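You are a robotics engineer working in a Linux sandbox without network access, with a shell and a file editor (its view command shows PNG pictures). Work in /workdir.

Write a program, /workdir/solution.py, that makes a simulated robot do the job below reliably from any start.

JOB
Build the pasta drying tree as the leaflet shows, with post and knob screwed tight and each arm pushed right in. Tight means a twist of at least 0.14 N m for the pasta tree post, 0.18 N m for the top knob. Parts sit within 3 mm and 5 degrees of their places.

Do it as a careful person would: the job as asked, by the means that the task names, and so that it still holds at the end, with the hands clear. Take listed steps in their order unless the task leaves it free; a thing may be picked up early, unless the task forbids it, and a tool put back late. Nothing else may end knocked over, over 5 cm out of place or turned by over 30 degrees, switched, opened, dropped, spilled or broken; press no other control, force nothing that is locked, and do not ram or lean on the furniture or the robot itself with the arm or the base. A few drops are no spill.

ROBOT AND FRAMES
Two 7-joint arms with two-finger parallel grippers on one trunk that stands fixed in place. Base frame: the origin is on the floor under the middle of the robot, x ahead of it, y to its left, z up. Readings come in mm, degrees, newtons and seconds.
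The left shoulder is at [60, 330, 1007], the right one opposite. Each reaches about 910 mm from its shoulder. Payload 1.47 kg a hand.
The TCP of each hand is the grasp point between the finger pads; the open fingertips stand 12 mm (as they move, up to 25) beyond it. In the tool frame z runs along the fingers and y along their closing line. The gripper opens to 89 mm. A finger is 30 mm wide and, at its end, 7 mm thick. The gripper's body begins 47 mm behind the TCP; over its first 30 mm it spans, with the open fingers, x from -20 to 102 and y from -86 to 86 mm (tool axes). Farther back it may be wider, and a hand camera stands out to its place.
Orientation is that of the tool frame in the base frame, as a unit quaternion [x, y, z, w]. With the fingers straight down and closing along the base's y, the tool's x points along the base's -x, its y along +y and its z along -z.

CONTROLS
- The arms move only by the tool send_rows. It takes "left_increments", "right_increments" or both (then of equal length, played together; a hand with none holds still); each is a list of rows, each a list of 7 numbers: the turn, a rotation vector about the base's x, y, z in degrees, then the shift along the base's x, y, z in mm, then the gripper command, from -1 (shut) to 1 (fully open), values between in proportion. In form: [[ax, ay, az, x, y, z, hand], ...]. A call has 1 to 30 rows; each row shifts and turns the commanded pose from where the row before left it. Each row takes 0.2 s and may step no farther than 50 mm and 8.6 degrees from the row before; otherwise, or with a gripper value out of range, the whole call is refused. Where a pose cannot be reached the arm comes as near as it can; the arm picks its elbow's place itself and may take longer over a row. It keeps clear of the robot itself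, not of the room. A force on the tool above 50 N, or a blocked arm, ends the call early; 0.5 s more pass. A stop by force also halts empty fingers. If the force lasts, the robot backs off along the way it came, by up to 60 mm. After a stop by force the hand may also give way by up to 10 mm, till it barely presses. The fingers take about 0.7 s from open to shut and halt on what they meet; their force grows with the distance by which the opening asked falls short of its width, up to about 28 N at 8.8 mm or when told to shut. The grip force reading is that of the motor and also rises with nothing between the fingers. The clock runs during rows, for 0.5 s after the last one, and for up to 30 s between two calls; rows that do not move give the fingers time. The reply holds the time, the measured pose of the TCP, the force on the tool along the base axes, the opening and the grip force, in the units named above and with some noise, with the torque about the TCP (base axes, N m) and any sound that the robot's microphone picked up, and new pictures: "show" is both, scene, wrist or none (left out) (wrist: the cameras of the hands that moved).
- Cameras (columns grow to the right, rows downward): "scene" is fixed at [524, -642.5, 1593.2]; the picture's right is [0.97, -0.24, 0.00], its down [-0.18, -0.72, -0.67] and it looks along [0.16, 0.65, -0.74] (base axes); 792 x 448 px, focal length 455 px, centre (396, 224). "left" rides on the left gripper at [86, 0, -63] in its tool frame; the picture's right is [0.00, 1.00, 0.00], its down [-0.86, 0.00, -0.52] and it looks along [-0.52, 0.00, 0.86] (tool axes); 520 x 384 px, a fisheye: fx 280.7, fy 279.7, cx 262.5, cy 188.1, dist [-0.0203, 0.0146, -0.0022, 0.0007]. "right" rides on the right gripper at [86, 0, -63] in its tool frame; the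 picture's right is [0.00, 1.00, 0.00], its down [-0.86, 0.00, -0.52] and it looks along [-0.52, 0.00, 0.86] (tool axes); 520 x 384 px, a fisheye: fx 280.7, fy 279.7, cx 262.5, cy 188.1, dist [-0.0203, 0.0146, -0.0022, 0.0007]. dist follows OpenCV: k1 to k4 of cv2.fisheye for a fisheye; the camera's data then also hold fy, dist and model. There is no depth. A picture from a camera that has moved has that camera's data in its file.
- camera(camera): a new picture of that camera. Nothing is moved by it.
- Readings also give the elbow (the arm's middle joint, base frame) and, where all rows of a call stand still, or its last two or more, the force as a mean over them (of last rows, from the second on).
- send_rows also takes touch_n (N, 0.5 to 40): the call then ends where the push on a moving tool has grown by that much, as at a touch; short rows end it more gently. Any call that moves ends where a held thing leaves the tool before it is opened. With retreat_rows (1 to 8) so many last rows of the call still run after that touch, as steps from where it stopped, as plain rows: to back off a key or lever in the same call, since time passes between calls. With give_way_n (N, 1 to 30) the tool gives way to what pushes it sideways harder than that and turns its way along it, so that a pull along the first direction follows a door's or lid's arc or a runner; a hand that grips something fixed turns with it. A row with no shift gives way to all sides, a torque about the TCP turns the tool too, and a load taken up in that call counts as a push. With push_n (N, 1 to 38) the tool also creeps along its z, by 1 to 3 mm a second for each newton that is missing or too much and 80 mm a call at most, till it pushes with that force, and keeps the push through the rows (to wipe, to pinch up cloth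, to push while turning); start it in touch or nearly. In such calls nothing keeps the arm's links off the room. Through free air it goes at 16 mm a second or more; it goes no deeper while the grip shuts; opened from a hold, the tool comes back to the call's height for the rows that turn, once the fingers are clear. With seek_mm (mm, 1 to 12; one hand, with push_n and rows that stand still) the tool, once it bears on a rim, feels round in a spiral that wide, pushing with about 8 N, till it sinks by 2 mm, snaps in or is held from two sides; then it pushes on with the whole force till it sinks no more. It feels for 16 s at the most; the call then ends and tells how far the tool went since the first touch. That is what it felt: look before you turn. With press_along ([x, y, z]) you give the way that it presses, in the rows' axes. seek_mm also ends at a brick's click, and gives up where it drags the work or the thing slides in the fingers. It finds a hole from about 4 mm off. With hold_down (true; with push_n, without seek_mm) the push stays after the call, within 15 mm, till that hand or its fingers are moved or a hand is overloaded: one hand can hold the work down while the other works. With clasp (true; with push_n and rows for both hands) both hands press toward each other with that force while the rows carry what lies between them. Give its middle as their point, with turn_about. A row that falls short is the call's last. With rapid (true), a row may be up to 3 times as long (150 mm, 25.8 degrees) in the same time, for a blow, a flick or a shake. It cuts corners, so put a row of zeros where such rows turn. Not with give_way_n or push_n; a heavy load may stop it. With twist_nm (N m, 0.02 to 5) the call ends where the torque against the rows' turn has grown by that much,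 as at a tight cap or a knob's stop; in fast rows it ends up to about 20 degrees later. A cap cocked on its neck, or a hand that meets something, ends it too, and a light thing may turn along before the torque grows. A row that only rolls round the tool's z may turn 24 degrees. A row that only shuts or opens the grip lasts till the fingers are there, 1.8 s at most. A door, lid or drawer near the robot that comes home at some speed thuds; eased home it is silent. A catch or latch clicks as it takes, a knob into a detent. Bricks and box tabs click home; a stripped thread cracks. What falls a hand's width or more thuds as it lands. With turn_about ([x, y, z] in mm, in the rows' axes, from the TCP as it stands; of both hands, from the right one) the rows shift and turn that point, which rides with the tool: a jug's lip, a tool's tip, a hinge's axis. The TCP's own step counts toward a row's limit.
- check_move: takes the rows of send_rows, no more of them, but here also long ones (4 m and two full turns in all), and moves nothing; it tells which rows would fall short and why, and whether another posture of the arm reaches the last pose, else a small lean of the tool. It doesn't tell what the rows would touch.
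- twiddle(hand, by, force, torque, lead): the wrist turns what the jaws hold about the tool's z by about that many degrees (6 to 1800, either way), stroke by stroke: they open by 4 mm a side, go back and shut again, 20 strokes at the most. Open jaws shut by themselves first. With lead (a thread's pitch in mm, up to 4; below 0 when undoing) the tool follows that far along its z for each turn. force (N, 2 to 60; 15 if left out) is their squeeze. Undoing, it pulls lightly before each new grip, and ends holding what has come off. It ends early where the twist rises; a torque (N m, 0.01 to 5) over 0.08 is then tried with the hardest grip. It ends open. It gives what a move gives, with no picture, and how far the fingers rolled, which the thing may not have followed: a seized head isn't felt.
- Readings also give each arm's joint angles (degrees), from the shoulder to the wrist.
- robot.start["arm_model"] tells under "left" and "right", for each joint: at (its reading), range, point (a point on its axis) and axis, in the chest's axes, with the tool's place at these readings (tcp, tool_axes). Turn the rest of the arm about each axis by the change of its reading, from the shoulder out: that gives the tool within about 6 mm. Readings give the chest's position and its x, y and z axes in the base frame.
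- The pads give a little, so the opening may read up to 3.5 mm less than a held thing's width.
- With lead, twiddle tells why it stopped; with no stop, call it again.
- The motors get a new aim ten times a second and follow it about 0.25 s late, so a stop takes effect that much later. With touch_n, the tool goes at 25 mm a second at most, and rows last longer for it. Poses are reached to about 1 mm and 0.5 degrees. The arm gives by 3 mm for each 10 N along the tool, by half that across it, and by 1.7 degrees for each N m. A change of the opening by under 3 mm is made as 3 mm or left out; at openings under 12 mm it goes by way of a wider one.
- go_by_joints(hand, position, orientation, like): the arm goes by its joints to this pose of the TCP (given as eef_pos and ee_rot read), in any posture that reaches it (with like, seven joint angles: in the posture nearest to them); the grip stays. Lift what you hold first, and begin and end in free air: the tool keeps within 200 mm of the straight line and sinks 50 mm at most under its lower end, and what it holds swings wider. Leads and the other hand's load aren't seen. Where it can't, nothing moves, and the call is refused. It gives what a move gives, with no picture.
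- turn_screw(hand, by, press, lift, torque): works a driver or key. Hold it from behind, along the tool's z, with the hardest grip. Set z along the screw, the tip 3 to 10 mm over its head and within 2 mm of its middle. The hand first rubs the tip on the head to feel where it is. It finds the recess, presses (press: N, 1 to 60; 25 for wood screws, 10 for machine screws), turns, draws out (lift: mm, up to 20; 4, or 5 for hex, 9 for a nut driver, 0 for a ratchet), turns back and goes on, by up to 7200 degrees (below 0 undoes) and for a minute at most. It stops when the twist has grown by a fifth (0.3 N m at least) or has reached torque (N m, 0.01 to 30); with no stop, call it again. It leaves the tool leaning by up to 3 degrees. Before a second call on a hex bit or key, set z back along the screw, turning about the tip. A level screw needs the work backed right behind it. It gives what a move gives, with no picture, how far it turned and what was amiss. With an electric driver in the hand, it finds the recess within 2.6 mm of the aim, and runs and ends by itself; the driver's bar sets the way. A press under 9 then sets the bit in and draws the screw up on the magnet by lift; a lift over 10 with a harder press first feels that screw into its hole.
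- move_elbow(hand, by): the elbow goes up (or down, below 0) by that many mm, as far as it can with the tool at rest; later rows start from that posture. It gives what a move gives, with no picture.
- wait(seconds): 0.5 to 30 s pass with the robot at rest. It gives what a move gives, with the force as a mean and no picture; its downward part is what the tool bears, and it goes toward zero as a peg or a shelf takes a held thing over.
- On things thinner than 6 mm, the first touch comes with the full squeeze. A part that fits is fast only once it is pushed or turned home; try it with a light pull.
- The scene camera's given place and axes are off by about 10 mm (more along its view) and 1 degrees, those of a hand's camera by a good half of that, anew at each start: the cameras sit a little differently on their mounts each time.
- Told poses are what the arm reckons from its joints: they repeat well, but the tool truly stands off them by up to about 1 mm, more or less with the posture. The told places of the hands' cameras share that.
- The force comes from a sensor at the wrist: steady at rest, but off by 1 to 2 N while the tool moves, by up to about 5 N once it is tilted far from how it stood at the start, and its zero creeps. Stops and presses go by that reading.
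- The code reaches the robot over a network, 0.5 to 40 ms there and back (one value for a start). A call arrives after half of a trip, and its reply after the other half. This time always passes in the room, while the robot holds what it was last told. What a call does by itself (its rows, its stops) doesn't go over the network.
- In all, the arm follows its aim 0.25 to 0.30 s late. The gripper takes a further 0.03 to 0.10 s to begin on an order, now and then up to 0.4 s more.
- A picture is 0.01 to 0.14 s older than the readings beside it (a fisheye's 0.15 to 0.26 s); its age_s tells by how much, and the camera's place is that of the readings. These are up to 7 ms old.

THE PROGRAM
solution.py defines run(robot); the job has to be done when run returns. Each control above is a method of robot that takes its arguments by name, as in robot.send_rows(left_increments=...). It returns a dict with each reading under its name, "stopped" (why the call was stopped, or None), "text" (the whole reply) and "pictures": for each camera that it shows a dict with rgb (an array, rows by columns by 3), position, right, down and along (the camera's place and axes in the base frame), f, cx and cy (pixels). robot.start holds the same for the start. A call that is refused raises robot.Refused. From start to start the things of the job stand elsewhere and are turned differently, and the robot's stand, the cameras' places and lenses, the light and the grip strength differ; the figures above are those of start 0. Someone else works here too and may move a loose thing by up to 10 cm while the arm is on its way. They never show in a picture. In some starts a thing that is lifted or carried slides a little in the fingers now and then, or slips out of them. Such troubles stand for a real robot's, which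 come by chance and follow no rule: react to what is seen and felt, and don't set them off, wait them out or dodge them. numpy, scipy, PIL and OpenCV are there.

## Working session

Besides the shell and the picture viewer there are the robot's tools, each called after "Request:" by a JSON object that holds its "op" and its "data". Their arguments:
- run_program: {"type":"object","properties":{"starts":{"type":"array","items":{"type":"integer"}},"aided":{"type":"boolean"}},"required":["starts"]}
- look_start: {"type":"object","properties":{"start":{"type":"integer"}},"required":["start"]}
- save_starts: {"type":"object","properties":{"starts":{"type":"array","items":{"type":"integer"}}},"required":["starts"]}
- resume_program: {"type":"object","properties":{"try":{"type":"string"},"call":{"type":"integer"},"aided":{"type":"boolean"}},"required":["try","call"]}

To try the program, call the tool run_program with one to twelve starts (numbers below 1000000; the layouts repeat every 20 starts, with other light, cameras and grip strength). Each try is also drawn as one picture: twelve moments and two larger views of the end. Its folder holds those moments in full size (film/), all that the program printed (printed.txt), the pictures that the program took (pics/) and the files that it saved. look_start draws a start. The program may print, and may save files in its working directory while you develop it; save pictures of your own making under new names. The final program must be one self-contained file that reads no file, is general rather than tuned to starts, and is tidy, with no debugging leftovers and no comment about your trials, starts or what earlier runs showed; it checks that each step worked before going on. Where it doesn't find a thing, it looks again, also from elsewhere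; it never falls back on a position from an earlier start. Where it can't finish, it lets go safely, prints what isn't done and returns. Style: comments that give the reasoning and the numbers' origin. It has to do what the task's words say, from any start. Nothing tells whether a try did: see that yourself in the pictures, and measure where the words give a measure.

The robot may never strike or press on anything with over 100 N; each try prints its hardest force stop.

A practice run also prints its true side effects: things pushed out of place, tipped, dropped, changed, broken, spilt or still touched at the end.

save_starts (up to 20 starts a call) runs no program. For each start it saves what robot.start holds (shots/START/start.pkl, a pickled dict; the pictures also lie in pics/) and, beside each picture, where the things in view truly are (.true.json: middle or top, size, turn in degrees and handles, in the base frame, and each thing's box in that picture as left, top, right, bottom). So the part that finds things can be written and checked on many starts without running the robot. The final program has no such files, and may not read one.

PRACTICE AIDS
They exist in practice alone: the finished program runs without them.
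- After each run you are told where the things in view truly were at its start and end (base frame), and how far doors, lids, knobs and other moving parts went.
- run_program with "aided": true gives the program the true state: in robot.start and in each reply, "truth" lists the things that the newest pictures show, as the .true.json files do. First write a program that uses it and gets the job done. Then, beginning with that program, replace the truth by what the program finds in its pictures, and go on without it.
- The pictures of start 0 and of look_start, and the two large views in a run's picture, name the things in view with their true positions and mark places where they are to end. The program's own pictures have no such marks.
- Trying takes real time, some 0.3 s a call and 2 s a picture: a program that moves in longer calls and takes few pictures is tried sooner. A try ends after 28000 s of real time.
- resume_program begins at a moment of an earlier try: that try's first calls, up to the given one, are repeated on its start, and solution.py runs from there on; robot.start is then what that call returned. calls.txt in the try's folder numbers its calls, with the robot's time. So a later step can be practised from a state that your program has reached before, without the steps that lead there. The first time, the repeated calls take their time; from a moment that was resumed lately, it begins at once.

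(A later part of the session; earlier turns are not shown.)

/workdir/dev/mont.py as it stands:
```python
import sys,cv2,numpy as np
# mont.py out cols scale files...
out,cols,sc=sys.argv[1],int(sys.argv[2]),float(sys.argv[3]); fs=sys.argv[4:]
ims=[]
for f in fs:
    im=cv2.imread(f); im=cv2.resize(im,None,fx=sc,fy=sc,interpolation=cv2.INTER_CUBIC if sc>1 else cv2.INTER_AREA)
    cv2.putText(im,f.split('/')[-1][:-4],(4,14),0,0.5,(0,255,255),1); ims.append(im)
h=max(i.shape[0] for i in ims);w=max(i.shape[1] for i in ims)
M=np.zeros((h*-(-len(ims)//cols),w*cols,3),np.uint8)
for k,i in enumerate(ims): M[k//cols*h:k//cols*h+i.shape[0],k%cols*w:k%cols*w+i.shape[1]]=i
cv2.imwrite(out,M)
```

Request:
{"op": "run_program", "data": {"starts": [0]}}

```text
start 0: the program ran to its end; ended at 21 s after 24 calls; force stops 0; side effects: none; picture: runs/003_start0/film.png
truly, at the start (base frame, mm): pasta tree foot middle [699.0, 87.0, 761.0], turned -164.0 degrees; six-sided hub middle [596.0, -115.0, 757.0], turned -89.0 degrees; long drying arm middle [678.0, 526.0, 761.0], turned -1.0 degrees; long drying arm middle [677.0, 491.0, 761.0], turned -1.0 degrees; long drying arm middle [676.0, 456.0, 761.0], turned -1.0 degrees; long drying arm middle [676.0, 421.0, 761.0], turned -1.0 degrees; long drying arm middle [675.0, 386.0, 761.0], turned -1.0 degrees; long drying arm middle [674.0, 351.0, 761.0], turned -1.0 degrees; square hub middle [696.0, -113.0, 757.0], turned -89.0 degrees; short drying arm middle [632.0, -210.0, 761.0], turned 1.0 degrees; short drying arm middle [633.0, -245.0, 761.0], turned 1.0 degrees; short drying arm middle [634.0, -280.0, 761.0], turned 1.0 degrees; short drying arm middle [634.0, -315.0, 761.0], turned 1.0 degrees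; spacer sleeve middle [791.0, -112.0, 766.0], turned -89.0 degrees; pasta tree post middle [673.0, 304.0, 766.0], turned -91.0 degrees; top knob middle [792.0, -202.0, 761.0], turned -89.0 degrees
truly, at the end (base frame, mm): pasta tree foot middle [699.0, 87.0, 761.0], turned -164.0 degrees; six-sided hub middle [596.0, -115.0, 757.0], turned -89.0 degrees; long drying arm middle [678.0, 526.0, 761.0], turned -1.0 degrees; long drying arm middle [677.0, 491.0, 761.0], turned -1.0 degrees; long drying arm middle [676.0, 456.0, 761.0], turned -1.0 degrees; long drying arm middle [676.0, 421.0, 761.0], turned -1.0 degrees; long drying arm middle [675.0, 386.0, 761.0], turned -1.0 degrees; long drying arm middle [674.0, 351.0, 761.0], turned -1.0 degrees; square hub middle [696.0, -113.0, 757.0], turned -89.0 degrees; short drying arm middle [632.0, -210.0, 761.0], turned 1.0 degrees; short drying arm middle [633.0, -245.0, 761.0], turned 1.0 degrees; short drying arm middle [634.0, -280.0, 761.0], turned 1.0 degrees; short drying arm middle [634.0, -315.0, 761.0], turned 1.0 degrees; spacer sleeve middle [765.0, -137.0, 757.0], turned -42.0 degrees; pasta tree post middle [673.0, 304.0, 766.0], turned -91.0 degrees; top knob middle [792.0, -202.0, 761.0], turned -89.0 degrees
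ches the last pose)
time: 3.9
left_eef_pos: [334.7, 622.0, 1001.3]
left_ee_rot: [0.0, 1.0, 0.001, 0.001]
left_ft_force: [-0.2, 0.2, -0.1]
left_torque: [-0.03, -0.03, 0.01]
left_finger_gap: 88.8
left_grasp_force: 0.1
left_joint angles: [-41.1, -14.5, -5.2, 126.3, -1.4, 68.0, 134.4]
left_elbow: [39.9, 319.1, 1304.2]
right_eef_pos: [519.9, -200.1, 1050.1]
right_ee_rot: [1.0, 0.0, 0.0, 0.002]
right_ft_force: [0.0, -0.1, 0.1]
right_torque: [0.02, 0.0, 0.01]
right_finger_gap: 88.8
right_grasp_force: 0.1
right_joint angles: [33.1, -0.3, -17.2, 103.6, -0.3, 76.8, 16.0]
right_elbow: [109.2, -316.0, 1300.1]
chest position: [0.1, -0.1, 1006.9]
chest axes: [[1.0, 0.0, 0.0], [0.0, 1.0, 0.0], [0.0, 0.0, 1.0]]
right to [ 650 -100 1000] at [650.5 -99.7 999. ] err [ 0.5  0.3 -1. ] ang 0.41 F [0.3, -0.2, 0.3] J [20.6, 9.8, 4.0, 125.8, -160.4, 41.6, 165.6] t 7.3
right to [791.71 -16.12 950.15] at [791.  -16.2 951. ] err [-0.71 -0.08  0.85] ang 0.33 F [0.1, -0.1, 0.6] J [23.3, 43.0, 3.8, 86.8, -156.4, 41.7, 159.5] t 8.8
right to [929.11 144.41 894.01] at [865.5  70.7 919.6] err [-63.61 -73.71  25.59] ang 0.31 F [0.1, 0.0, 0.4] J [25.3, 81.1, 10.4, 26.3, -138.3, 24.6, 130.6] t 10.4
right to [949.11  34.41 894.01] at [867.8  69.4 918.6] err [-81.31  34.99  24.59] ang 0.31 F [0.0, -0.2, 0.2] J [23.3, 85.1, 22.0, 21.0, -144.1, 24.3, 124.2] t 11.8
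right to [969.11 -75.59 894.01] at [874.7  57.4 916.9] err [-94.41 132.99  22.89] ang 0.29 F [-0.1, -0.3, 0.4] J [15.3, 89.1, 59.2, 25.0, -170.6, 28.0, 112.3] t 13.3
right to [899.11  94.41 834.01] at [874.4  58.  913.9] err [-24.71 -36.41  79.89] ang 0.16 F [-0.1, 0.0, 0.2] J [15.9, 89.7, 59.2, 23.7, -171.0, 27.5, 112.6] t 14.0
right to [919.11 -25.59 834.01] at [876.3  50.3 906.8] err [-42.81  75.89  72.79] ang 0.31 F [-0.3, -0.4, 0.3] J [12.3, 89.6, 63.0, 28.9, -175.3, 29.6, 112.8] t 14.8
right to [ 939.11 -125.59  834.01] at [905.4 -38.9 870.9] err [-33.71  86.69  36.89] ang 0.13 F [0.9, -0.5, 0.3] J [11.7, 90.4, 41.3, 19.9, -176.1, 19.6, 134.9] t 16.3
right to [859.11  94.41 794.01] at [894.7 -13.9 854.7] err [  35.59 -108.31   60.69] ang 0.13 F [0.2, -0.4, 0.3] J [14.7, 92.7, 41.2, 17.9, -174.4, 21.4, 133.6] t 17.4
right to [884.11 -65.59 794.01] at [886.8 -60.3 814.5] err [ 2.69  5.29 20.49] ang 1.54 F [0.0, 7.1, 19.4] J [9.1, 78.7, 22.3, 47.3, -172.3, 34.2, 151.7] t 18.6
right to [ 650 -100 1000] at [ 648.3 -107.6  978.4] err [ -1.7  -7.6 -21.6] ang 1.57 F [0.7, -0.1, -0.1] J [-3.3, 12.9, 27.9, 128.9, -163.3, 48.5, 163.9] t 20.7
```

```bash
cd /workdir; R=runs/003_start0; head -8 $R/printed.txt; python dev/mont.py v/a.png 2 1.9 $R/l{0,1,6,8}.png
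```

```text
every row is in reach
right hand would fall short: row 1 (row 1: joint 7 at its end (1 is at the shoulder); short by 7.0 mm and 11.0 degrees; another posture of the arm reaches the last pose)
time: 3.9
left_eef_pos: [334.7, 622.0, 1001.3]
left_ee_rot: [0.0, 1.0, 0.001, 0.001]
left_ft_force: [-0.2, 0.2, -0.1]
left_torque: [-0.03, -0.03, 0.01]
left_finger_gap: 88.8
```

View /workdir/v/a.png

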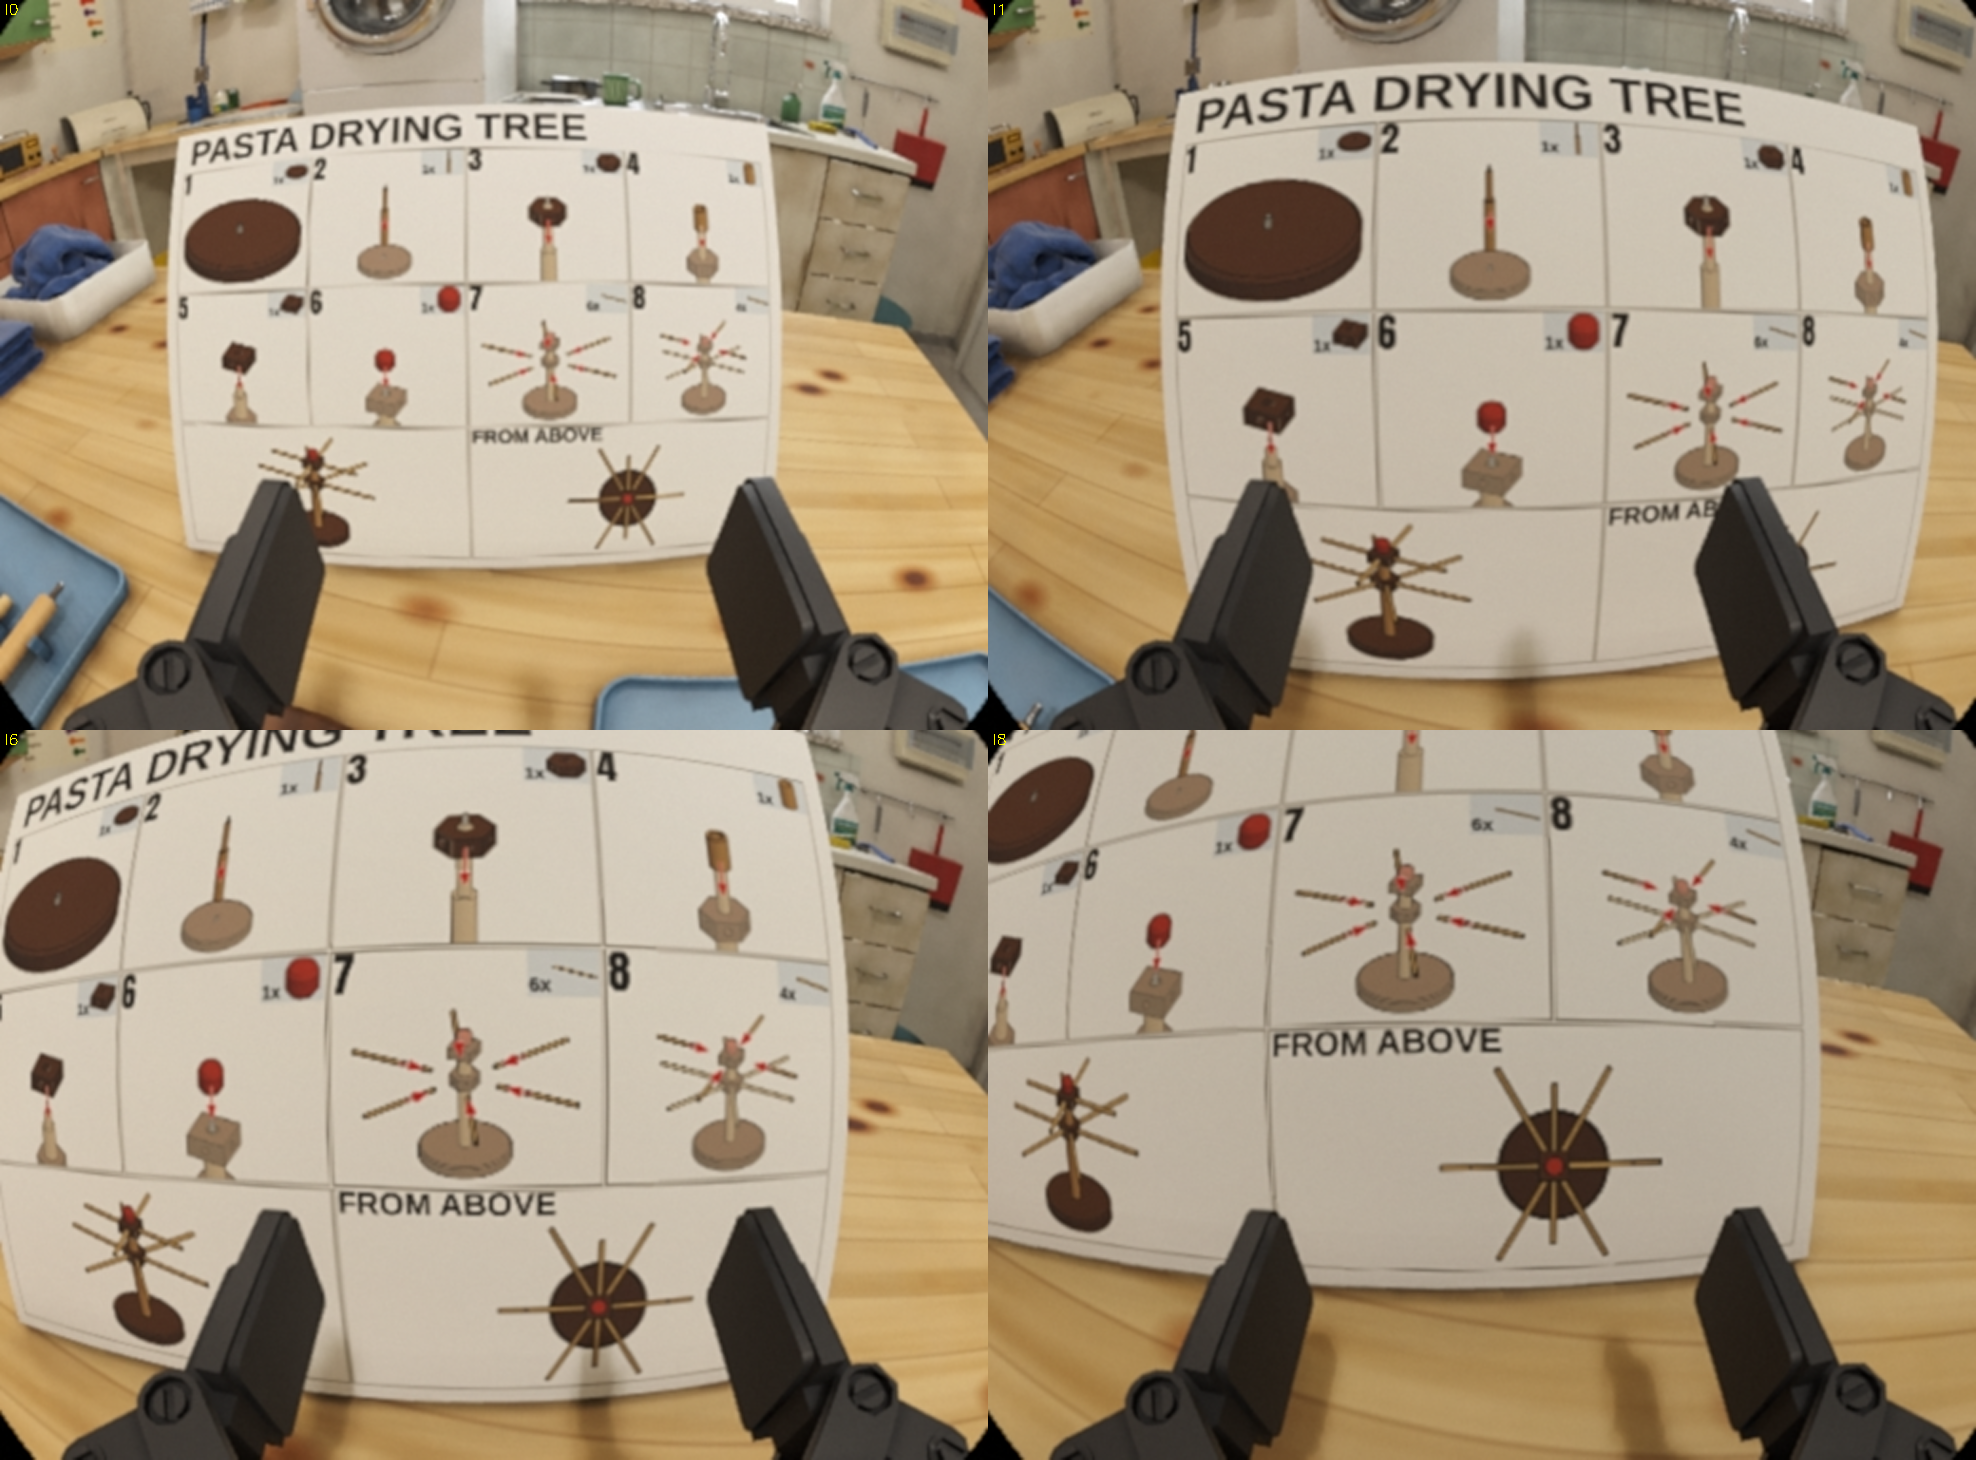

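```bash
cd /workdir; cat > dev/base1.py <<'EOF'
import numpy as np, pickle, cv2
from scipy.spatial.transform import Rotation as Rot
np.set_printoptions(precision=2, suppress=True, linewidth=200)
UP=np.array([0,0,1.])
def V(*a): return np.array(a,float)
def unit(v):
    v=np.asarray(v,float); return v/np.linalg.norm(v)
def frame(z,x):
    z=unit(z); x=np.asarray(x,float); x=unit(x-z*(x@z)); return np.column_stack([x,np.cross(z,x),z])
def rot(axis,deg): return Rot.from_rotvec(unit(axis)*np.radians(deg)).as_matrix()
def lean(az,tilt):
    """fingers point down, leaning by tilt towards azimuth az, camera on the upper/far side"""
    return rot(UP,az)@rot([0,1,0],-tilt)@frame([0,0,-1],[1,0,0])
CAM=np.array([86,0,-63.])
def G(w): return float(np.clip(w/44.4-1,-1,1))
class Bot:
    def __init__(s,robot):
        s.r=robot; s.last=dict(robot.start); s.grip={'left':1.,'right':1.}
        s.cmd={h:s.pose(h) for h in('left','right')}
    def upd(s,r):
        s.last.update(r); return r
    def sync(s,h): s.cmd[h]=s.pose(h)
    def pose(s,h): return np.array(s.last[h+'_eef_pos'],float), Rot.from_quat(s.last[h+'_ee_rot']).as_matrix()
    def rep(s,h,tag=''):
        r=s.last; q,Q=s.pose(h); p,R=s.cmd[h]
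        extra=[l for l in r['text'].split('\n') if not l.startswith(('left_','right_','time','chest','left joints','right joints'))]
        print(tag,h[0],'at',q,'err',q-p,'ang',Rot.from_matrix(Q@R.T).as_rotvec(degrees=True),'F',r[h+'_ft_force'],'T',r[h+'_torque'],'gap',r[h+'_finger_gap'],r[h+'_grasp_force'],'J',[int(j) for j in r[h+'_joint angles']],'t',r['time'],*extra)
    def send(s,h,rows,tag='',**kw):
        while rows:
            r=s.upd(s.r.send_rows(**{h+'_increments':rows[:30]},**kw))
            p,R=s.cmd[h]
            a=np.array(kw.get('turn_about',[0,0,0]),float); al=R.T@a
            for w in rows[:30]:
                c=p+R@al+w[3:6]; R=Rot.from_rotvec(w[:3],degrees=True).as_matrix()@R; p=c-R@al
            s.cmd[h]=(p,R); s.grip[h]=rows[:30][-1][6]; rows=rows[30:]
            if r['stopped']: break
        s.rep(h,tag)
        if r['stopped'] or 'push_n' in kw or 'give_way_n' in kw: s.sync(h)
        return r
    def rows(s,h,p,R=None,step=35,turn=7,grip=None,frm=None):
        p0,R0=frm or s.cmd[h]
        if R is None: R=R0
        if p is None: p=p0
        rv=Rot.from_matrix(R@R0.T).as_rotvec(degrees=True); d=np.asarray(p,float)-p0
        n=int(max(1,np.ceil(np.linalg.norm(d)/step),np.ceil(np.linalg.norm(rv)/turn)))
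        g=s.grip[h] if grip is None else grip
        return [[*map(float,rv/n),*map(float,d/n),g]]*n
    def move(s,h,p,R=None,step=35,turn=7,grip=None,tag='',**kw):
        return s.send(h,s.rows(h,p,R,step,turn,grip),tag,**kw)
    def by(s,h,d,**kw): return s.move(h,s.cmd[h][0]+d,**kw)
    def still(s,h,n=2,**kw): return s.send(h,[[0,0,0,0,0,0,s.grip[h]]]*n,**kw)
    def hand(s,h,g,n=1): s.grip[h]=g; return s.still(h,n,tag='grip')
    def joints(s,h,p,R,like):
        s.upd(s.r.go_by_joints(hand=h,position=list(map(float,p)),orientation=list(Rot.from_matrix(R).as_quat()),like=like)); s.cmd[h]=(np.array(p,float),R); s.rep(h,'joints'); s.sync(h)
    def snap(s,c,name):
        r=s.r.camera(camera=c); p=r['pictures'][c]; s.truth=r.get('truth')
        pickle.dump(dict(pic=p,last={k:v for k,v in s.last.items() if k not in('pictures',)},truth=s.truth),open(name+'.pkl','wb'))
        cv2.imwrite(name+'.png',p['rgb'][...,::-1]); return p
    def tell(s,*names):
        t=s.truth
        if isinstance(t,dict): t=t.get('things',t)
        for x in t:
            if any(n in x['name'] for n in names): print('   TRUE',x['name'],x['centre'],'yaw',x['yaw'],'tilt',x['tilt'],x['foot_top_z'])
    def look(s,h,target,along,dist,up=(0,0,1)):
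        a=unit(along); u=np.asarray(up,float); u=unit(u-a*(u@a))
        c,sn=0.8556,0.5176
        R=frame(c*a+sn*u,-sn*a+c*u); p=np.asarray(target,float)-a*dist-R@CAM
        return s.move(h,p,R)
EOF
cat > dev/e3.py <<'EOF'
def run(robot):
    b=Bot(robot); L,Rt='left','right'
    print(type(robot.start['truth']))
    b.joints(L,[500,330,1000],lean(0,0),[0,0,0,110,0,70,0])
    b.joints(Rt,[480,-200,1000],lean(30,0),[20,0,0,110,0,70,0])
    b.move(Rt,[590,-90,930],lean(50,50))
    u=rot(UP,-1)@V(1,0,0)
    g=V(673,304,766)+u*(-130+100)
    b.move(L,g+V(0,0,100),lean(-1,0),grip=G(48)); b.snap(L,'a0')
    b.still(L); b.still(L)
    b.move(L,g+V(0,0,8),step=15); b.still(L); b.snap(L,'a1')
    b.hand(L,-1); b.still(L); b.snap(L,'a2')
    b.by(L,V(0,0,120),step=20); b.still(L,3); b.snap(L,'a3')
    b.move(L,[660,250,950]); 
    b.move(L,[660,200,950],lean(-25,90)); b.snap(L,'a4')
    z=lean(-25,90)[:,2]
    b.move(L,V(699,87,782+100+15)-8*z); b.still(L,3); b.snap(L,'a5'); b.snap(Rt,'a6'); b.tell('post','foot'); b.snap('scene','a7'); b.tell('post','foot')
    b.by(L,V(0,0,-40),step=2,touch_n=3); b.still(L,3); b.snap(Rt,'a8'); b.tell('post','foot')
EOF
cat dev/base1.py dev/e3.py > solution.py
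```

```text
(no output)
```

Request:
{"op": "run_program", "data": {"starts": [0], "aided": true}}

```text
start 0: the program ran to its end; ended at 33 s after 27 calls; force stops 0; side effects: pasta post is still touched; picture: runs/004_start0/film.png
truly, at the start (base frame, mm): pasta tree foot middle [699.0, 87.0, 761.0], turned -164.0 degrees; six-sided hub middle [596.0, -115.0, 757.0], turned -89.0 degrees; long drying arm middle [678.0, 526.0, 761.0], turned -1.0 degrees; long drying arm middle [677.0, 491.0, 761.0], turned -1.0 degrees; long drying arm middle [676.0, 456.0, 761.0], turned -1.0 degrees; long drying arm middle [676.0, 421.0, 761.0], turned -1.0 degrees; long drying arm middle [675.0, 386.0, 761.0], turned -1.0 degrees; long drying arm middle [674.0, 351.0, 761.0], turned -1.0 degrees; square hub middle [696.0, -113.0, 757.0], turned -89.0 degrees; short drying arm middle [632.0, -210.0, 761.0], turned 1.0 degrees; short drying arm middle [633.0, -245.0, 761.0], turned 1.0 degrees; short drying arm middle [634.0, -280.0, 761.0], turned 1.0 degrees; short drying arm middle [634.0, -315.0, 761.0], turned 1.0 degrees; spacer sleeve middle [791.0, -112.0, 766.0], turned -89.0 degrees; pasta tree post middle [673.0, 304.0, 766.0], turned -91.0 degrees; top knob middle [792.0, -202.0, 761.0], turned -89.0 degrees
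truly, at the end (base frame, mm): pasta tree foot middle [699.0, 88.0, 761.0], turned -164.0 degrees; six-sided hub middle [596.0, -115.0, 757.0], turned -89.0 degrees; long drying arm middle [678.0, 526.0, 761.0], turned -1.0 degrees; long drying arm middle [677.0, 491.0, 761.0], turned -1.0 degrees; long drying arm middle [676.0, 456.0, 761.0], turned -1.0 degrees; long drying arm middle [676.0, 421.0, 761.0], turned -1.0 degrees; long drying arm middle [675.0, 386.0, 761.0], turned -1.0 degrees; long drying arm middle [674.0, 351.0, 761.0], turned -1.0 degrees; square hub middle [696.0, -113.0, 757.0], turned -89.0 degrees; short drying arm middle [632.0, -210.0, 761.0], turned 1.0 degrees; short drying arm middle [633.0, -245.0, 761.0], turned 1.0 degrees; short drying arm middle [634.0, -280.0, 761.0], turned 1.0 degrees; short drying arm middle [634.0, -315.0, 761.0], turned 1.0 degrees; spacer sleeve middle [791.0, -112.0, 766.0], turned -89.0 degrees; pasta tree post middle [698.0, 88.0, 903.0], turned -112.0 degrees; top knob middle [792.0, -202.0, 761.0], turned -89.0 degrees
, 35, 1, 100, -1, 43, 2] t 14.5
 l at [642.9 305.2 774.1] err [-0.1   0.68  0.1 ] ang [ 0.11 -0.12  0.08] F [-0.2, -0.1, 0.2] T [0.02, -0.03, 0.01] gap 48.5 0.1 J [1, 35, 1, 100, -1, 43, 2] t 15.4
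grip l at [642.9 305.2 774.2] err [-0.1   0.68  0.2 ] ang [ 0.11 -0.12  0.08] F [0.0, -0.1, 0.3] T [0.0, -0.02, 0.0] gap 25.7 28.1 J [1, 35, 1, 100, -1, 43, 2] t 16.6
 l at [642.9 305.1 774.1] err [-0.1   0.58  0.1 ] ang [ 0.11 -0.12  0.08] F [-0.4, 0.0, 0.3] T [-0.03, -0.08, -0.01] gap 25.7 27.7 J [1, 35, 1, 100, -1, 43, 2] t 17.5
 l at [642.4 305.2 893.3] err [-0.6   0.68 -0.7 ] ang [ 0.11 -0.12  0.08] F [0.0, -0.2, -1.1] T [0.04, 0.0, -0.01] gap 25.7 28.0 J [1, 25, 1, 95, 0, 59, 2] t 19.2
 l at [642.5 305.1 894.1] err [-0.5   0.58  0.1 ] ang [ 0.11 -0.12  0.08] F [0.1, 0.0, -0.9] T [-0.01, 0.01, 0.01] gap 25.7 27.7 J [1, 25, 1, 95, -1, 59, 2] t 20.4
 l at [659.7 251.7 949.9] err [-0.3  1.7 -0.1] ang [ 0.23 -0.    0.08] F [-0.2, 0.3, -0.9] T [-0.03, -0.03, 0.0] gap 25.7 27.7 J [5, 27, 2, 83, -1, 69, 7] t 21.5
 l at [660.3 200.9 950.3] err [0.3 0.9 0.3] ang [-0.11 -0.14  0.58] F [-0.5, -1.0, -1.1] T [-0.05, -0.06, 0.24] gap 25.7 28.1 J [-50, 71, 65, 133, -22, -59, -54] t 25.0
 l at [691.6  91.5 897.7] err [-0.15  1.12  0.7 ] ang [-0.19 -0.12  0.5 ] F [-0.4, -1.4, -1.0] T [-0.05, -0.05, 0.28] gap 25.7 27.1 J [-28, 82, 62, 114, -19, -64, -58] t 27.1
 l at [691.5  90.6 897.3] err [-0.25  0.22  0.3 ] ang [-0.08  0.02  0.43] F [-0.2, -0.9, -0.9] T [-0.04, -0.04, 0.2] gap 25.7 28.4 J [-28, 82, 63, 114, -19, -64, -59] t 29.0
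   TRUE pasta tree foot [699.0, 87.0, 761.0] yaw -164.0 tilt 0 [740.0, 782.0]
   TRUE pasta tree post [698.0, 86.0, 926.0] yaw -112.0 tilt 0 [796.0, 1056.0]
   TRUE pasta tree foot [699.0, 87.0, 761.0] yaw -164.0 tilt 0 [740.0, 782.0]
   TRUE pasta tree post [698.0, 86.0, 926.0] yaw -112.0 tilt 0 [796.0, 1056.0]
 l at [692.5  91.9 874.5] err [ 0.75  1.52 17.5 ] ang [-0.11 -0.14  0.58] F [2.5, -0.7, -0.1] T [-0.14, -0.03, 0.29] gap 25.7 27.7 J [-27, 85, 61, 112, -22, -65, -58] t 32.3 stopped in row 13 (left hand): the force on the tool changed by as much as was asked; the commanded pose now lies on the row's line, as far along as the tool got
 l at [692.5  91.9 874.5] err [0. 0. 0.] ang [0. 0. 0.] F [2.4, -0.3, 0.0] T [-0.05, -0.09, 0.25] gap 25.7 27.6 J [-27, 85, 61, 112, -22, -65, -58] t 33.4
   TRUE pasta tree foot [699.0, 88.0, 761.0] yaw -164.0 tilt 0 [740.0, 782.0]
   TRUE pasta tree post [699.0, 88.0, 903.0] yaw -112.0 tilt 0 [773.0, 1033.0]
```

```bash
cd /workdir; R=$(ls -d runs/* | tail -1); cat $R/printed.txt; python dev/mont.py v/a.png 3 1.0 $R/a{0,1,2,3,4,5,6,8}.png; tail -1 $R/calls.txt
```

```text
<class 'list'>
joints l at [ 500.4  328.9 1000.1] err [ 0.4 -1.1  0.1] ang [-0.23  0.11 -0.11] F [0.2, 0.0, 0.2] T [0.0, 0.01, 0.01] gap 88.8 0.1 J [-6, -6, 6, 118, 1, 68, 0] t 3.4
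joints r at [ 479.8 -199.8 1000.3] err [-0.2  0.2  0.3] ang [-0.03  0.11  0.02] F [0.0, 0.1, -0.1] T [-0.02, 0.0, 0.0] gap 88.8 0.0 J [27, -6, -9, 118, -1, 68, -11] t 6.7
 r at [590.1 -90.3 929.3] err [ 0.1 -0.3 -0.7] ang [ 0.13 -0.07 -0.08] F [0.0, -0.2, 0.2] T [-0.01, 0.01, 0.01] gap 88.8 0.1 J [32, 8, -10, 125, 92, 21, -110] t 9.1
 l at [644.1 305.2 867. ] err [1.1  0.68 1.  ] ang [ 0.11 -0.23  0.08] F [0.1, -0.1, 0.8] T [0.01, -0.01, 0.0] gap 48.5 0.1 J [1, 27, 1, 97, -1, 55, 2] t 10.8
 l at [642.7 305.3 865.7] err [-0.3   0.78 -0.3 ] ang [ 0.11 -0.12  0.08] F [0.1, -0.1, 0.3] T [0.01, 0.01, 0.0] gap 48.5 0.2 J [1, 27, 1, 97, -1, 55, 2] t 11.7
 l at [642.7 305.3 865.7] err [-0.3   0.78 -0.3 ] ang [ 0.11 -0.12  0.08] F [0.0, 0.0, 0.1] T [0.01, -0.01, 0.0] gap 48.5 0.1 J [1, 27, 1, 97, -1, 55, 2] t 12.6
 l at [642.9 305.3 773.7] err [-0.1   0.78 -0.3 ] ang [ 0.11 -0.12  0.08] F [-0.1, 0.1, 0.1] T [-0.02, -0.03, 0.01] gap 48.5 0.0 J [1, 35, 1, 100, -1, 43, 2] t 14.5
 l at [642.9 305.2 774.1] err [-0.1   0.68  0.1 ] ang [ 0.11 -0.12  0.08] F [-0.2, -0.1, 0.2] T [0.02, -0.03, 0.01] gap 48.5 0.1 J [1, 35, 1, 100, -1, 43, 2] t 15.4
grip l at [642.9 305.2 774.2] err [-0.1   0.68  0.2 ] ang [ 0.11 -0.12  0.08] F [0.0, -0.1, 0.3] T [0.0, -0.02, 0.0] gap 25.7 28.1 J [1, 35, 1, 100, -1, 43, 2] t 16.6
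 l at [642.9 305.1 774.1] err [-0.1   0.58  0.1 ] ang [ 0.11 -0.12  0.08] F [-0.4, 0.0, 0.3] T [-0.03, -0.08, -0.01] gap 25.7 27.7 J [1, 35, 1, 100, -1, 43, 2] t 17.5
 l at [642.4 305.2 893.3] err [-0.6   0.68 -0.7 ] ang [ 0.11 -0.12  0.08] F [0.0, -0.2, -1.1] T [0.04, 0.0, -0.01] gap 25.7 28.0 J [1, 25, 1, 95, 0, 59, 2] t 19.2
 l at [642.5 305.1 894.1] err [-0.5   0.58  0.1 ] ang [ 0.11 -0.12  0.08] F [0.1, 0.0, -0.9] T [-0.01, 0.01, 0.01] gap 25.7 27.7 J [1, 25, 1, 95, -1, 59, 2] t 20.4
 l at [659.7 251.7 949.9] err [-0.3  1.7 -0.1] ang [ 0.23 -0.    0.08] F [-0.2, 0.3, -0.9] T [-0.03, -0.03, 0.0] gap 25.7 27.7 J [5, 27, 2, 83, -1, 69, 7] t 21.5
 l at [660.3 200.9 950.3] err [0.3 0.9 0.3] ang [-0.11 -0.14  0.58] F [-0.5, -1.0, -1.1] T [-0.05, -0.06, 0.24] gap 25.7 28.1 J [-50, 71, 65, 133, -22, -59, -54] t 25.0
 l at [691.6  91.5 897.7] err [-0.15  1.12  0.7 ] ang [-0.19 -0.12  0.5 ] F [-0.4, -1.4, -1.0] T [-0.05, -0.05, 0.28] gap 25.7 27.1 J [-28, 82, 62, 114, -19, -64, -58] t 27.1
 l at [691.5  90.6 897.3] err [-0.25  0.22  0.3 ] ang [-0.08  0.02  0.43] F [-0.2, -0.9, -0.9] T [-0.04, -0.04, 0.2] gap 25.7 28.4 J [-28, 82, 63, 114, -19, -64, -59] t 29.0
   TRUE pasta tree foot [699.0, 87.0, 761.0] yaw -164.0 tilt 0 [740.0, 782.0]
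   TRUE pasta tree post [698.0, 86.0, 926.0] yaw -112.0 tilt 0 [796.0, 1056.0]
   TRUE pasta tree foot [699.0, 87.0, 761.0] yaw -164.0 tilt 0 [740.0, 782.0]
   TRUE pasta tree post [698.0, 86.0, 926.0] yaw -112.0 tilt 0 [796.0, 1056.0]
 l at [692.5  91.9 874.5] err [ 0.75  1.52 17.5 ] ang [-0.11 -0.14  0.58] F [2.5, -0.7, -0.1] T [-0.14, -0.03, 0.29] gap 25.7 27.7 J [-27, 85, 61, 112, -22, -65, -58] t 32.3 stopped in row 13 (left hand): the force on the tool changed by as much as was asked; the commanded pose now lies on the row's line, as far along as the tool got
 l at [692.5  91.9 874.5] err [0. 0. 0.] ang [0. 0. 0.] F [2.4, -0.3, 0.0] T [-0.05, -0.09, 0.25] gap 25.7 27.6 J [-27, 85, 61, 112, -22, -65, -58] t 33.4
   TRUE pasta tree foot [699.0, 88.0, 761.0] yaw -164.0 tilt 0 [740.0, 782.0]
   TRUE pasta tree post [699.0, 88.0, 903.0] yaw -112.0 tilt 0 [773.0, 1033.0]
27 33.4 s camera
```

View /workdir/v/a.png

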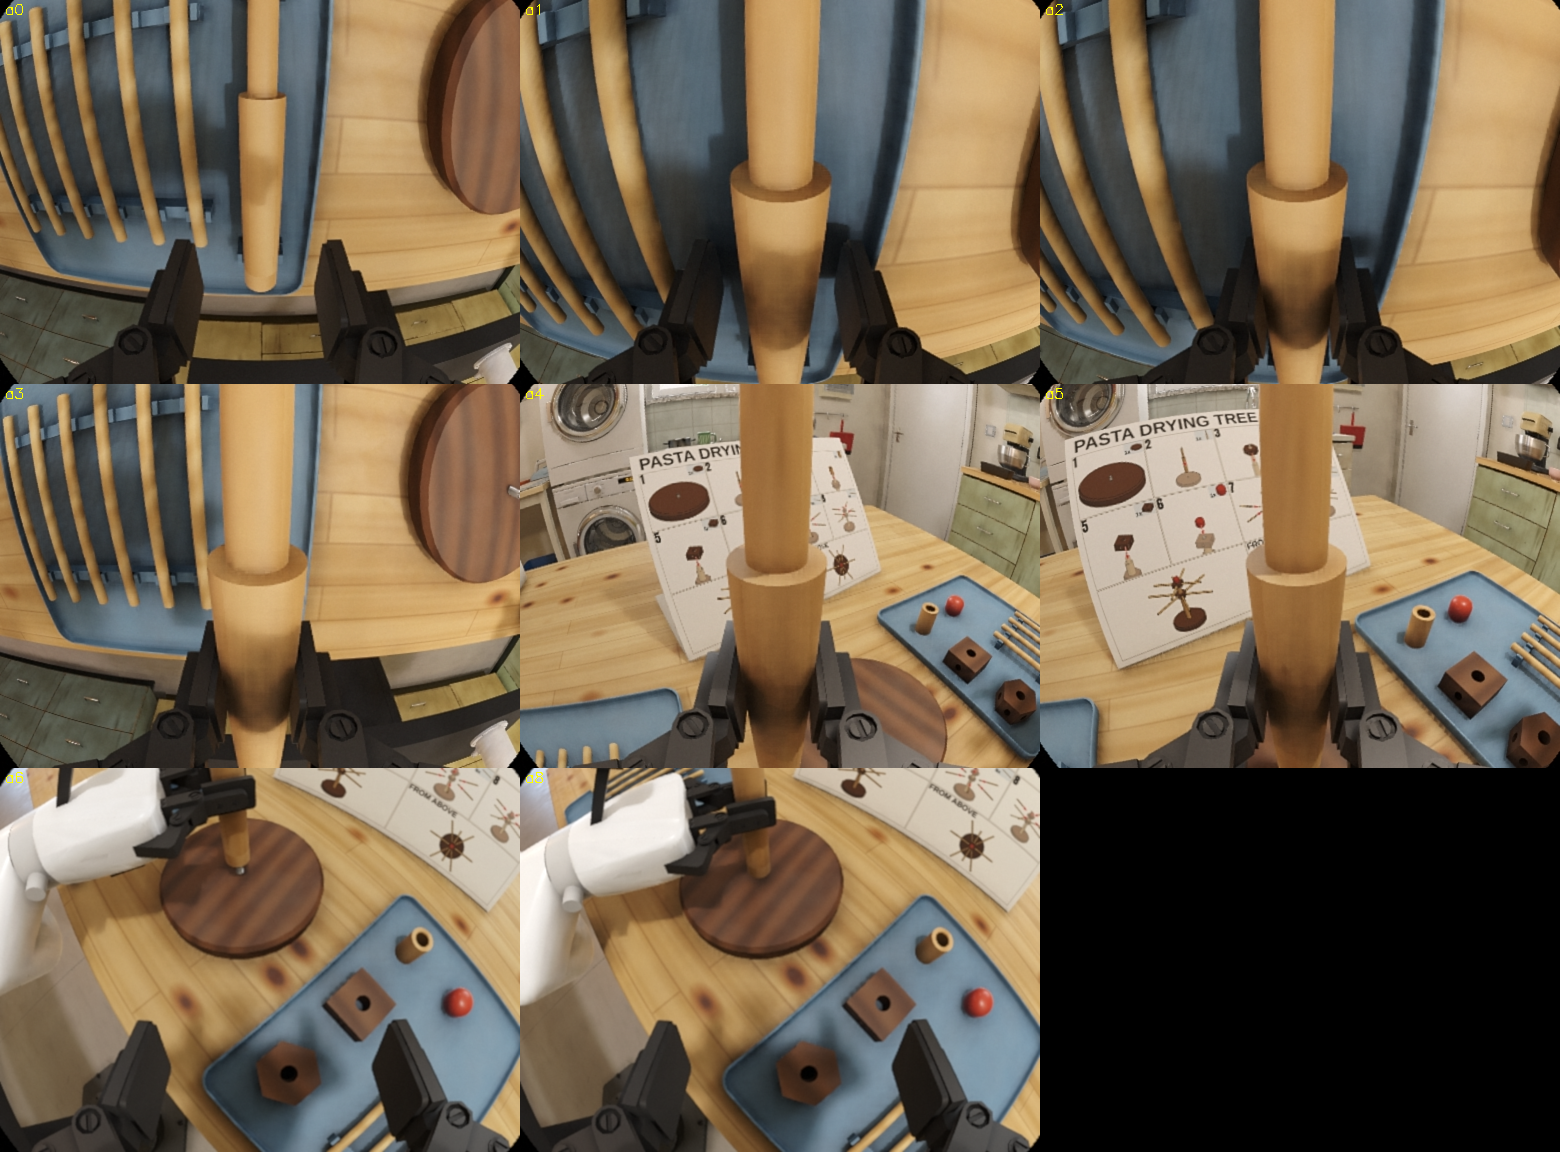

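View /workdir/runs/004_start0/film.png

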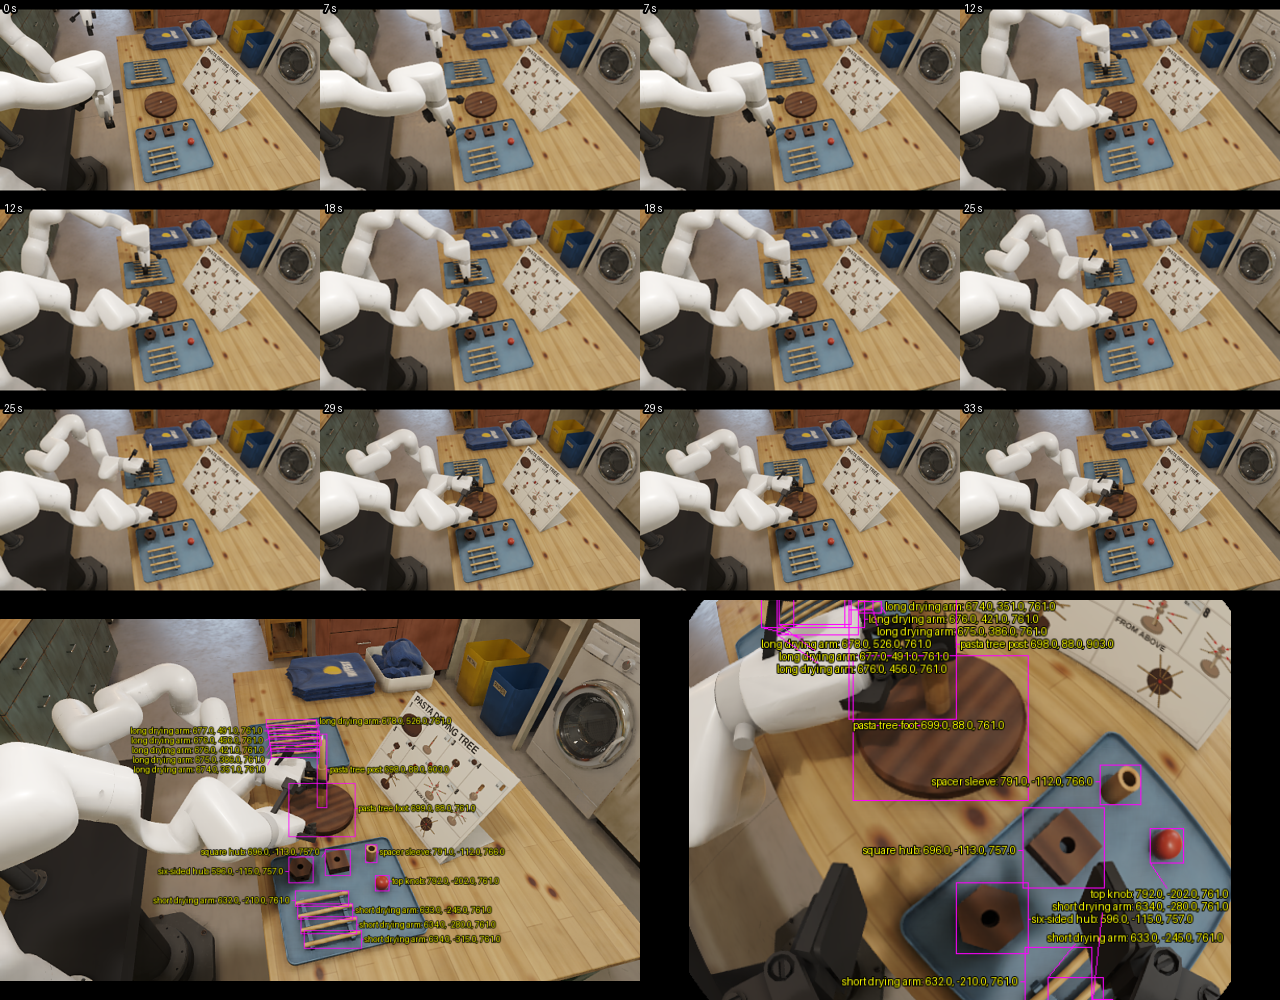

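```bash
cd /workdir; tail -5 runs/004_start0/calls.txt; cat > dev/e4.py <<'EOF'
def run(robot):
    b=Bot(robot); L,Rt='left','right'; b.grip[L]=-1
    b.still(L,3)
    b.by(L,V(0,0,-10),step=1,touch_n=5); b.still(L,3); b.snap(Rt,'a0'); b.tell('post','foot')
    def swing(deg,dz=0,**kw):
        n=int(np.ceil(abs(deg)/7)); off=b.cmd[L][1][:,2]*8
        return b.send(L,[[0,0,deg/n,0,0,dz/n,b.grip[L]]]*n,turn_about=list(map(float,off)),tag='swing',**kw)
    swing(-25); b.snap(Rt,'a1'); b.tell('post','foot')
    swing(-25); b.snap(Rt,'a1'); b.tell('post','foot')
    b.hand(L,G(40)); b.snap(Rt,'a2'); b.tell('post','foot')
    for i in range(8):
        swing(90); b.hand(L,-1); swing(-90,-0.3); b.hand(L,G(40)); b.snap(Rt,'a3'); b.tell('post','foot')
    b.snap('scene','a4')
EOF
cat dev/base1.py dev/e4.py > solution.py
```

```text
23 29.0 s camera
24 29.0 s camera
25 32.3 s send_rows
26 33.4 s send_rows
27 33.4 s camera
```

Request:
{"op": "resume_program", "data": {"try": "runs/004_start0", "call": 26, "aided": true}}

```text
start 0: the program ran to its end; ended at 108 s after 51 calls; force stops 0; side effects: none; picture: runs/005_start0/film.png
truly, at the start (base frame, mm): pasta tree foot middle [699.0, 87.0, 761.0], turned -164.0 degrees; six-sided hub middle [596.0, -115.0, 757.0], turned -89.0 degrees; long drying arm middle [678.0, 526.0, 761.0], turned -1.0 degrees; long drying arm middle [677.0, 491.0, 761.0], turned -1.0 degrees; long drying arm middle [676.0, 456.0, 761.0], turned -1.0 degrees; long drying arm middle [676.0, 421.0, 761.0], turned -1.0 degrees; long drying arm middle [675.0, 386.0, 761.0], turned -1.0 degrees; long drying arm middle [674.0, 351.0, 761.0], turned -1.0 degrees; square hub middle [696.0, -113.0, 757.0], turned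 -89.0 degrees; short drying arm middle [632.0, -210.0, 761.0], turned 1.0 degrees; short drying arm middle [633.0, -245.0, 761.0], turned 1.0 degrees; short drying arm middle [634.0, -280.0, 761.0], turned 1.0 degrees; short drying arm middle [634.0, -315.0, 761.0], turned 1.0 degrees; spacer sleeve middle [791.0, -112.0, 766.0], turned -89.0 degrees; pasta tree post middle [673.0, 304.0, 766.0], turned -91.0 degrees; top knob middle [792.0, -202.0, 761.0], turned -89.0 degrees
truly, at the end (base frame, mm): pasta tree foot middle [693.0, 87.0, 761.0], turned -171.0 degrees; six-sided hub middle [596.0, -115.0, 757.0], turned -89.0 degrees; long drying arm middle [710.0, 565.0, 761.0], turned 1.0 degrees; long drying arm middle [710.0, 530.0, 761.0], turned 1.0 degrees; long drying arm middle [711.0, 495.0, 761.0], turned 1.0 degrees; long drying arm middle [711.0, 460.0, 761.0], turned 1.0 degrees; long drying arm middle [711.0, 425.0, 761.0], turned 1.0 degrees; long drying arm middle [711.0, 390.0, 761.0], turned 1.0 degrees; square hub middle [696.0, -113.0, 757.0], turned -89.0 degrees; short drying arm middle [632.0, -210.0, 761.0], turned 1.0 degrees; short drying arm middle [633.0, -245.0, 761.0], turned 1.0 degrees; short drying arm middle [634.0, -280.0, 761.0], turned 1.0 degrees; short drying arm middle [634.0, -315.0, 761.0], turned 1.0 degrees; spacer sleeve middle [791.0, -112.0, 766.0], turned -89.0 degrees; pasta tree post middle [693.0, 87.0, 900.0], turned -154.0 degrees; top knob middle [792.0, -202.0, 761.0], turned -89.0 degrees
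, -0.7, -0.2] T [0.02, -0.04, 0.12] gap 39.9 0.2 J [2, 107, 89, 76, -16, -94, -85] t 86.6
grip l at [691.2  85.9 873.7] err [-0.98 -0.64  0.9 ] ang [-0.22 -0.01 -0.07] F [-1.5, 1.3, -0.3] T [0.06, -0.06, 0.22] gap 25.1 28.3 J [2, 107, 89, 76, -16, -94, -85] t 87.5
swing l at [693.2  90.8 874.7] err [-4.54 -5.6   2.2 ] ang [-0.11  0.02 -0.82] F [-0.8, -5.1, -0.2] T [-0.33, -0.01, 0.09] gap 25.1 27.3 J [-51, 113, 88, 97, -26, 29, -86] t 90.6
grip l at [695.9  95.  874.7] err [-1.84 -1.4   2.2 ] ang [-0.11  0.02 -0.36] F [-0.1, -1.8, 0.0] T [-0.06, -0.04, 0.14] gap 39.9 0.0 J [-51, 113, 88, 97, -26, 29, -86] t 91.5
   TRUE pasta tree foot [693.0, 85.0, 761.0] yaw -169.0 tilt 0 [740.0, 782.0]
   TRUE pasta tree post [693.0, 85.0, 901.0] yaw 25.0 tilt 0 [771.0, 1031.0]
swing l at [691.2  85.9 873.4] err [-0.98 -0.64  0.9 ] ang [ 0.03 -0.06 -0.14] F [-0.4, -0.9, -0.3] T [0.03, -0.05, 0.18] gap 39.9 0.1 J [2, 107, 89, 76, -16, -94, -85] t 94.7
grip l at [690.8  86.1 874.4] err [-1.38 -0.44  1.9 ] ang [ 0.02  0.02 -0.15] F [-1.6, 0.1, -0.3] T [0.02, -0.06, 0.23] gap 25.1 27.5 J [2, 107, 89, 76, -16, -94, -85] t 95.6
swing l at [693.7  90.2 875.3] err [-4.04 -6.2   3.1 ] ang [-0.09 -0.09 -0.7 ] F [-2.8, -4.6, 1.6] T [-0.16, 0.03, 0.11] gap 25.1 28.2 J [-51, 113, 88, 97, -26, 29, -86] t 98.7
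grip l at [693.6  90.  875.4] err [-4.14 -6.4   3.2 ] ang [-0.09 -0.09 -0.7 ] F [-0.2, -1.6, 0.2] T [-0.04, -0.02, 0.14] gap 39.9 0.0 J [-51, 113, 88, 97, -26, 29, -86] t 100.0
   TRUE pasta tree foot [693.0, 85.0, 761.0] yaw -169.0 tilt 0 [740.0, 782.0]
   TRUE pasta tree post [693.0, 85.0, 901.0] yaw -65.0 tilt 0 [771.0, 1031.0]
swing l at [691.   86.7 873.7] err [-1.18  0.16  1.5 ] ang [0.01 0.1  0.02] F [-0.4, -1.1, 0.1] T [0.02, -0.02, 0.21] gap 39.9 0.1 J [2, 107, 89, 76, -17, -94, -85] t 103.2
grip l at [691.   85.9 873.5] err [-1.18 -0.64  1.3 ] ang [-0.    0.18 -0.31] F [-0.6, 1.0, -0.5] T [0.05, -0.12, 0.13] gap 25.1 28.0 J [2, 107, 89, 76, -16, -94, -85] t 104.2
swing l at [693.9  91.7 874.5] err [-3.84 -4.7   2.6 ] ang [ 0.13 -0.06 -0.47] F [-1.1, -4.2, -0.1] T [-0.23, -0.08, 0.08] gap 25.1 28.3 J [-51, 113, 88, 98, -25, 28, -86] t 107.4
grip l at [696.4  95.2 874.4] err [-1.34 -1.2   2.5 ] ang [-0.05 -0.03 -0.07] F [-0.3, -1.7, -0.1] T [-0.08, -0.04, 0.15] gap 39.9 0.0 J [-51, 113, 88, 97, -25, 28, -87] t 108.3
   TRUE pasta tree foot [693.0, 87.0, 761.0] yaw -171.0 tilt 0 [740.0, 782.0]
   TRUE pasta tree post [693.0, 87.0, 900.0] yaw -154.0 tilt 0 [770.0, 1030.0]
```

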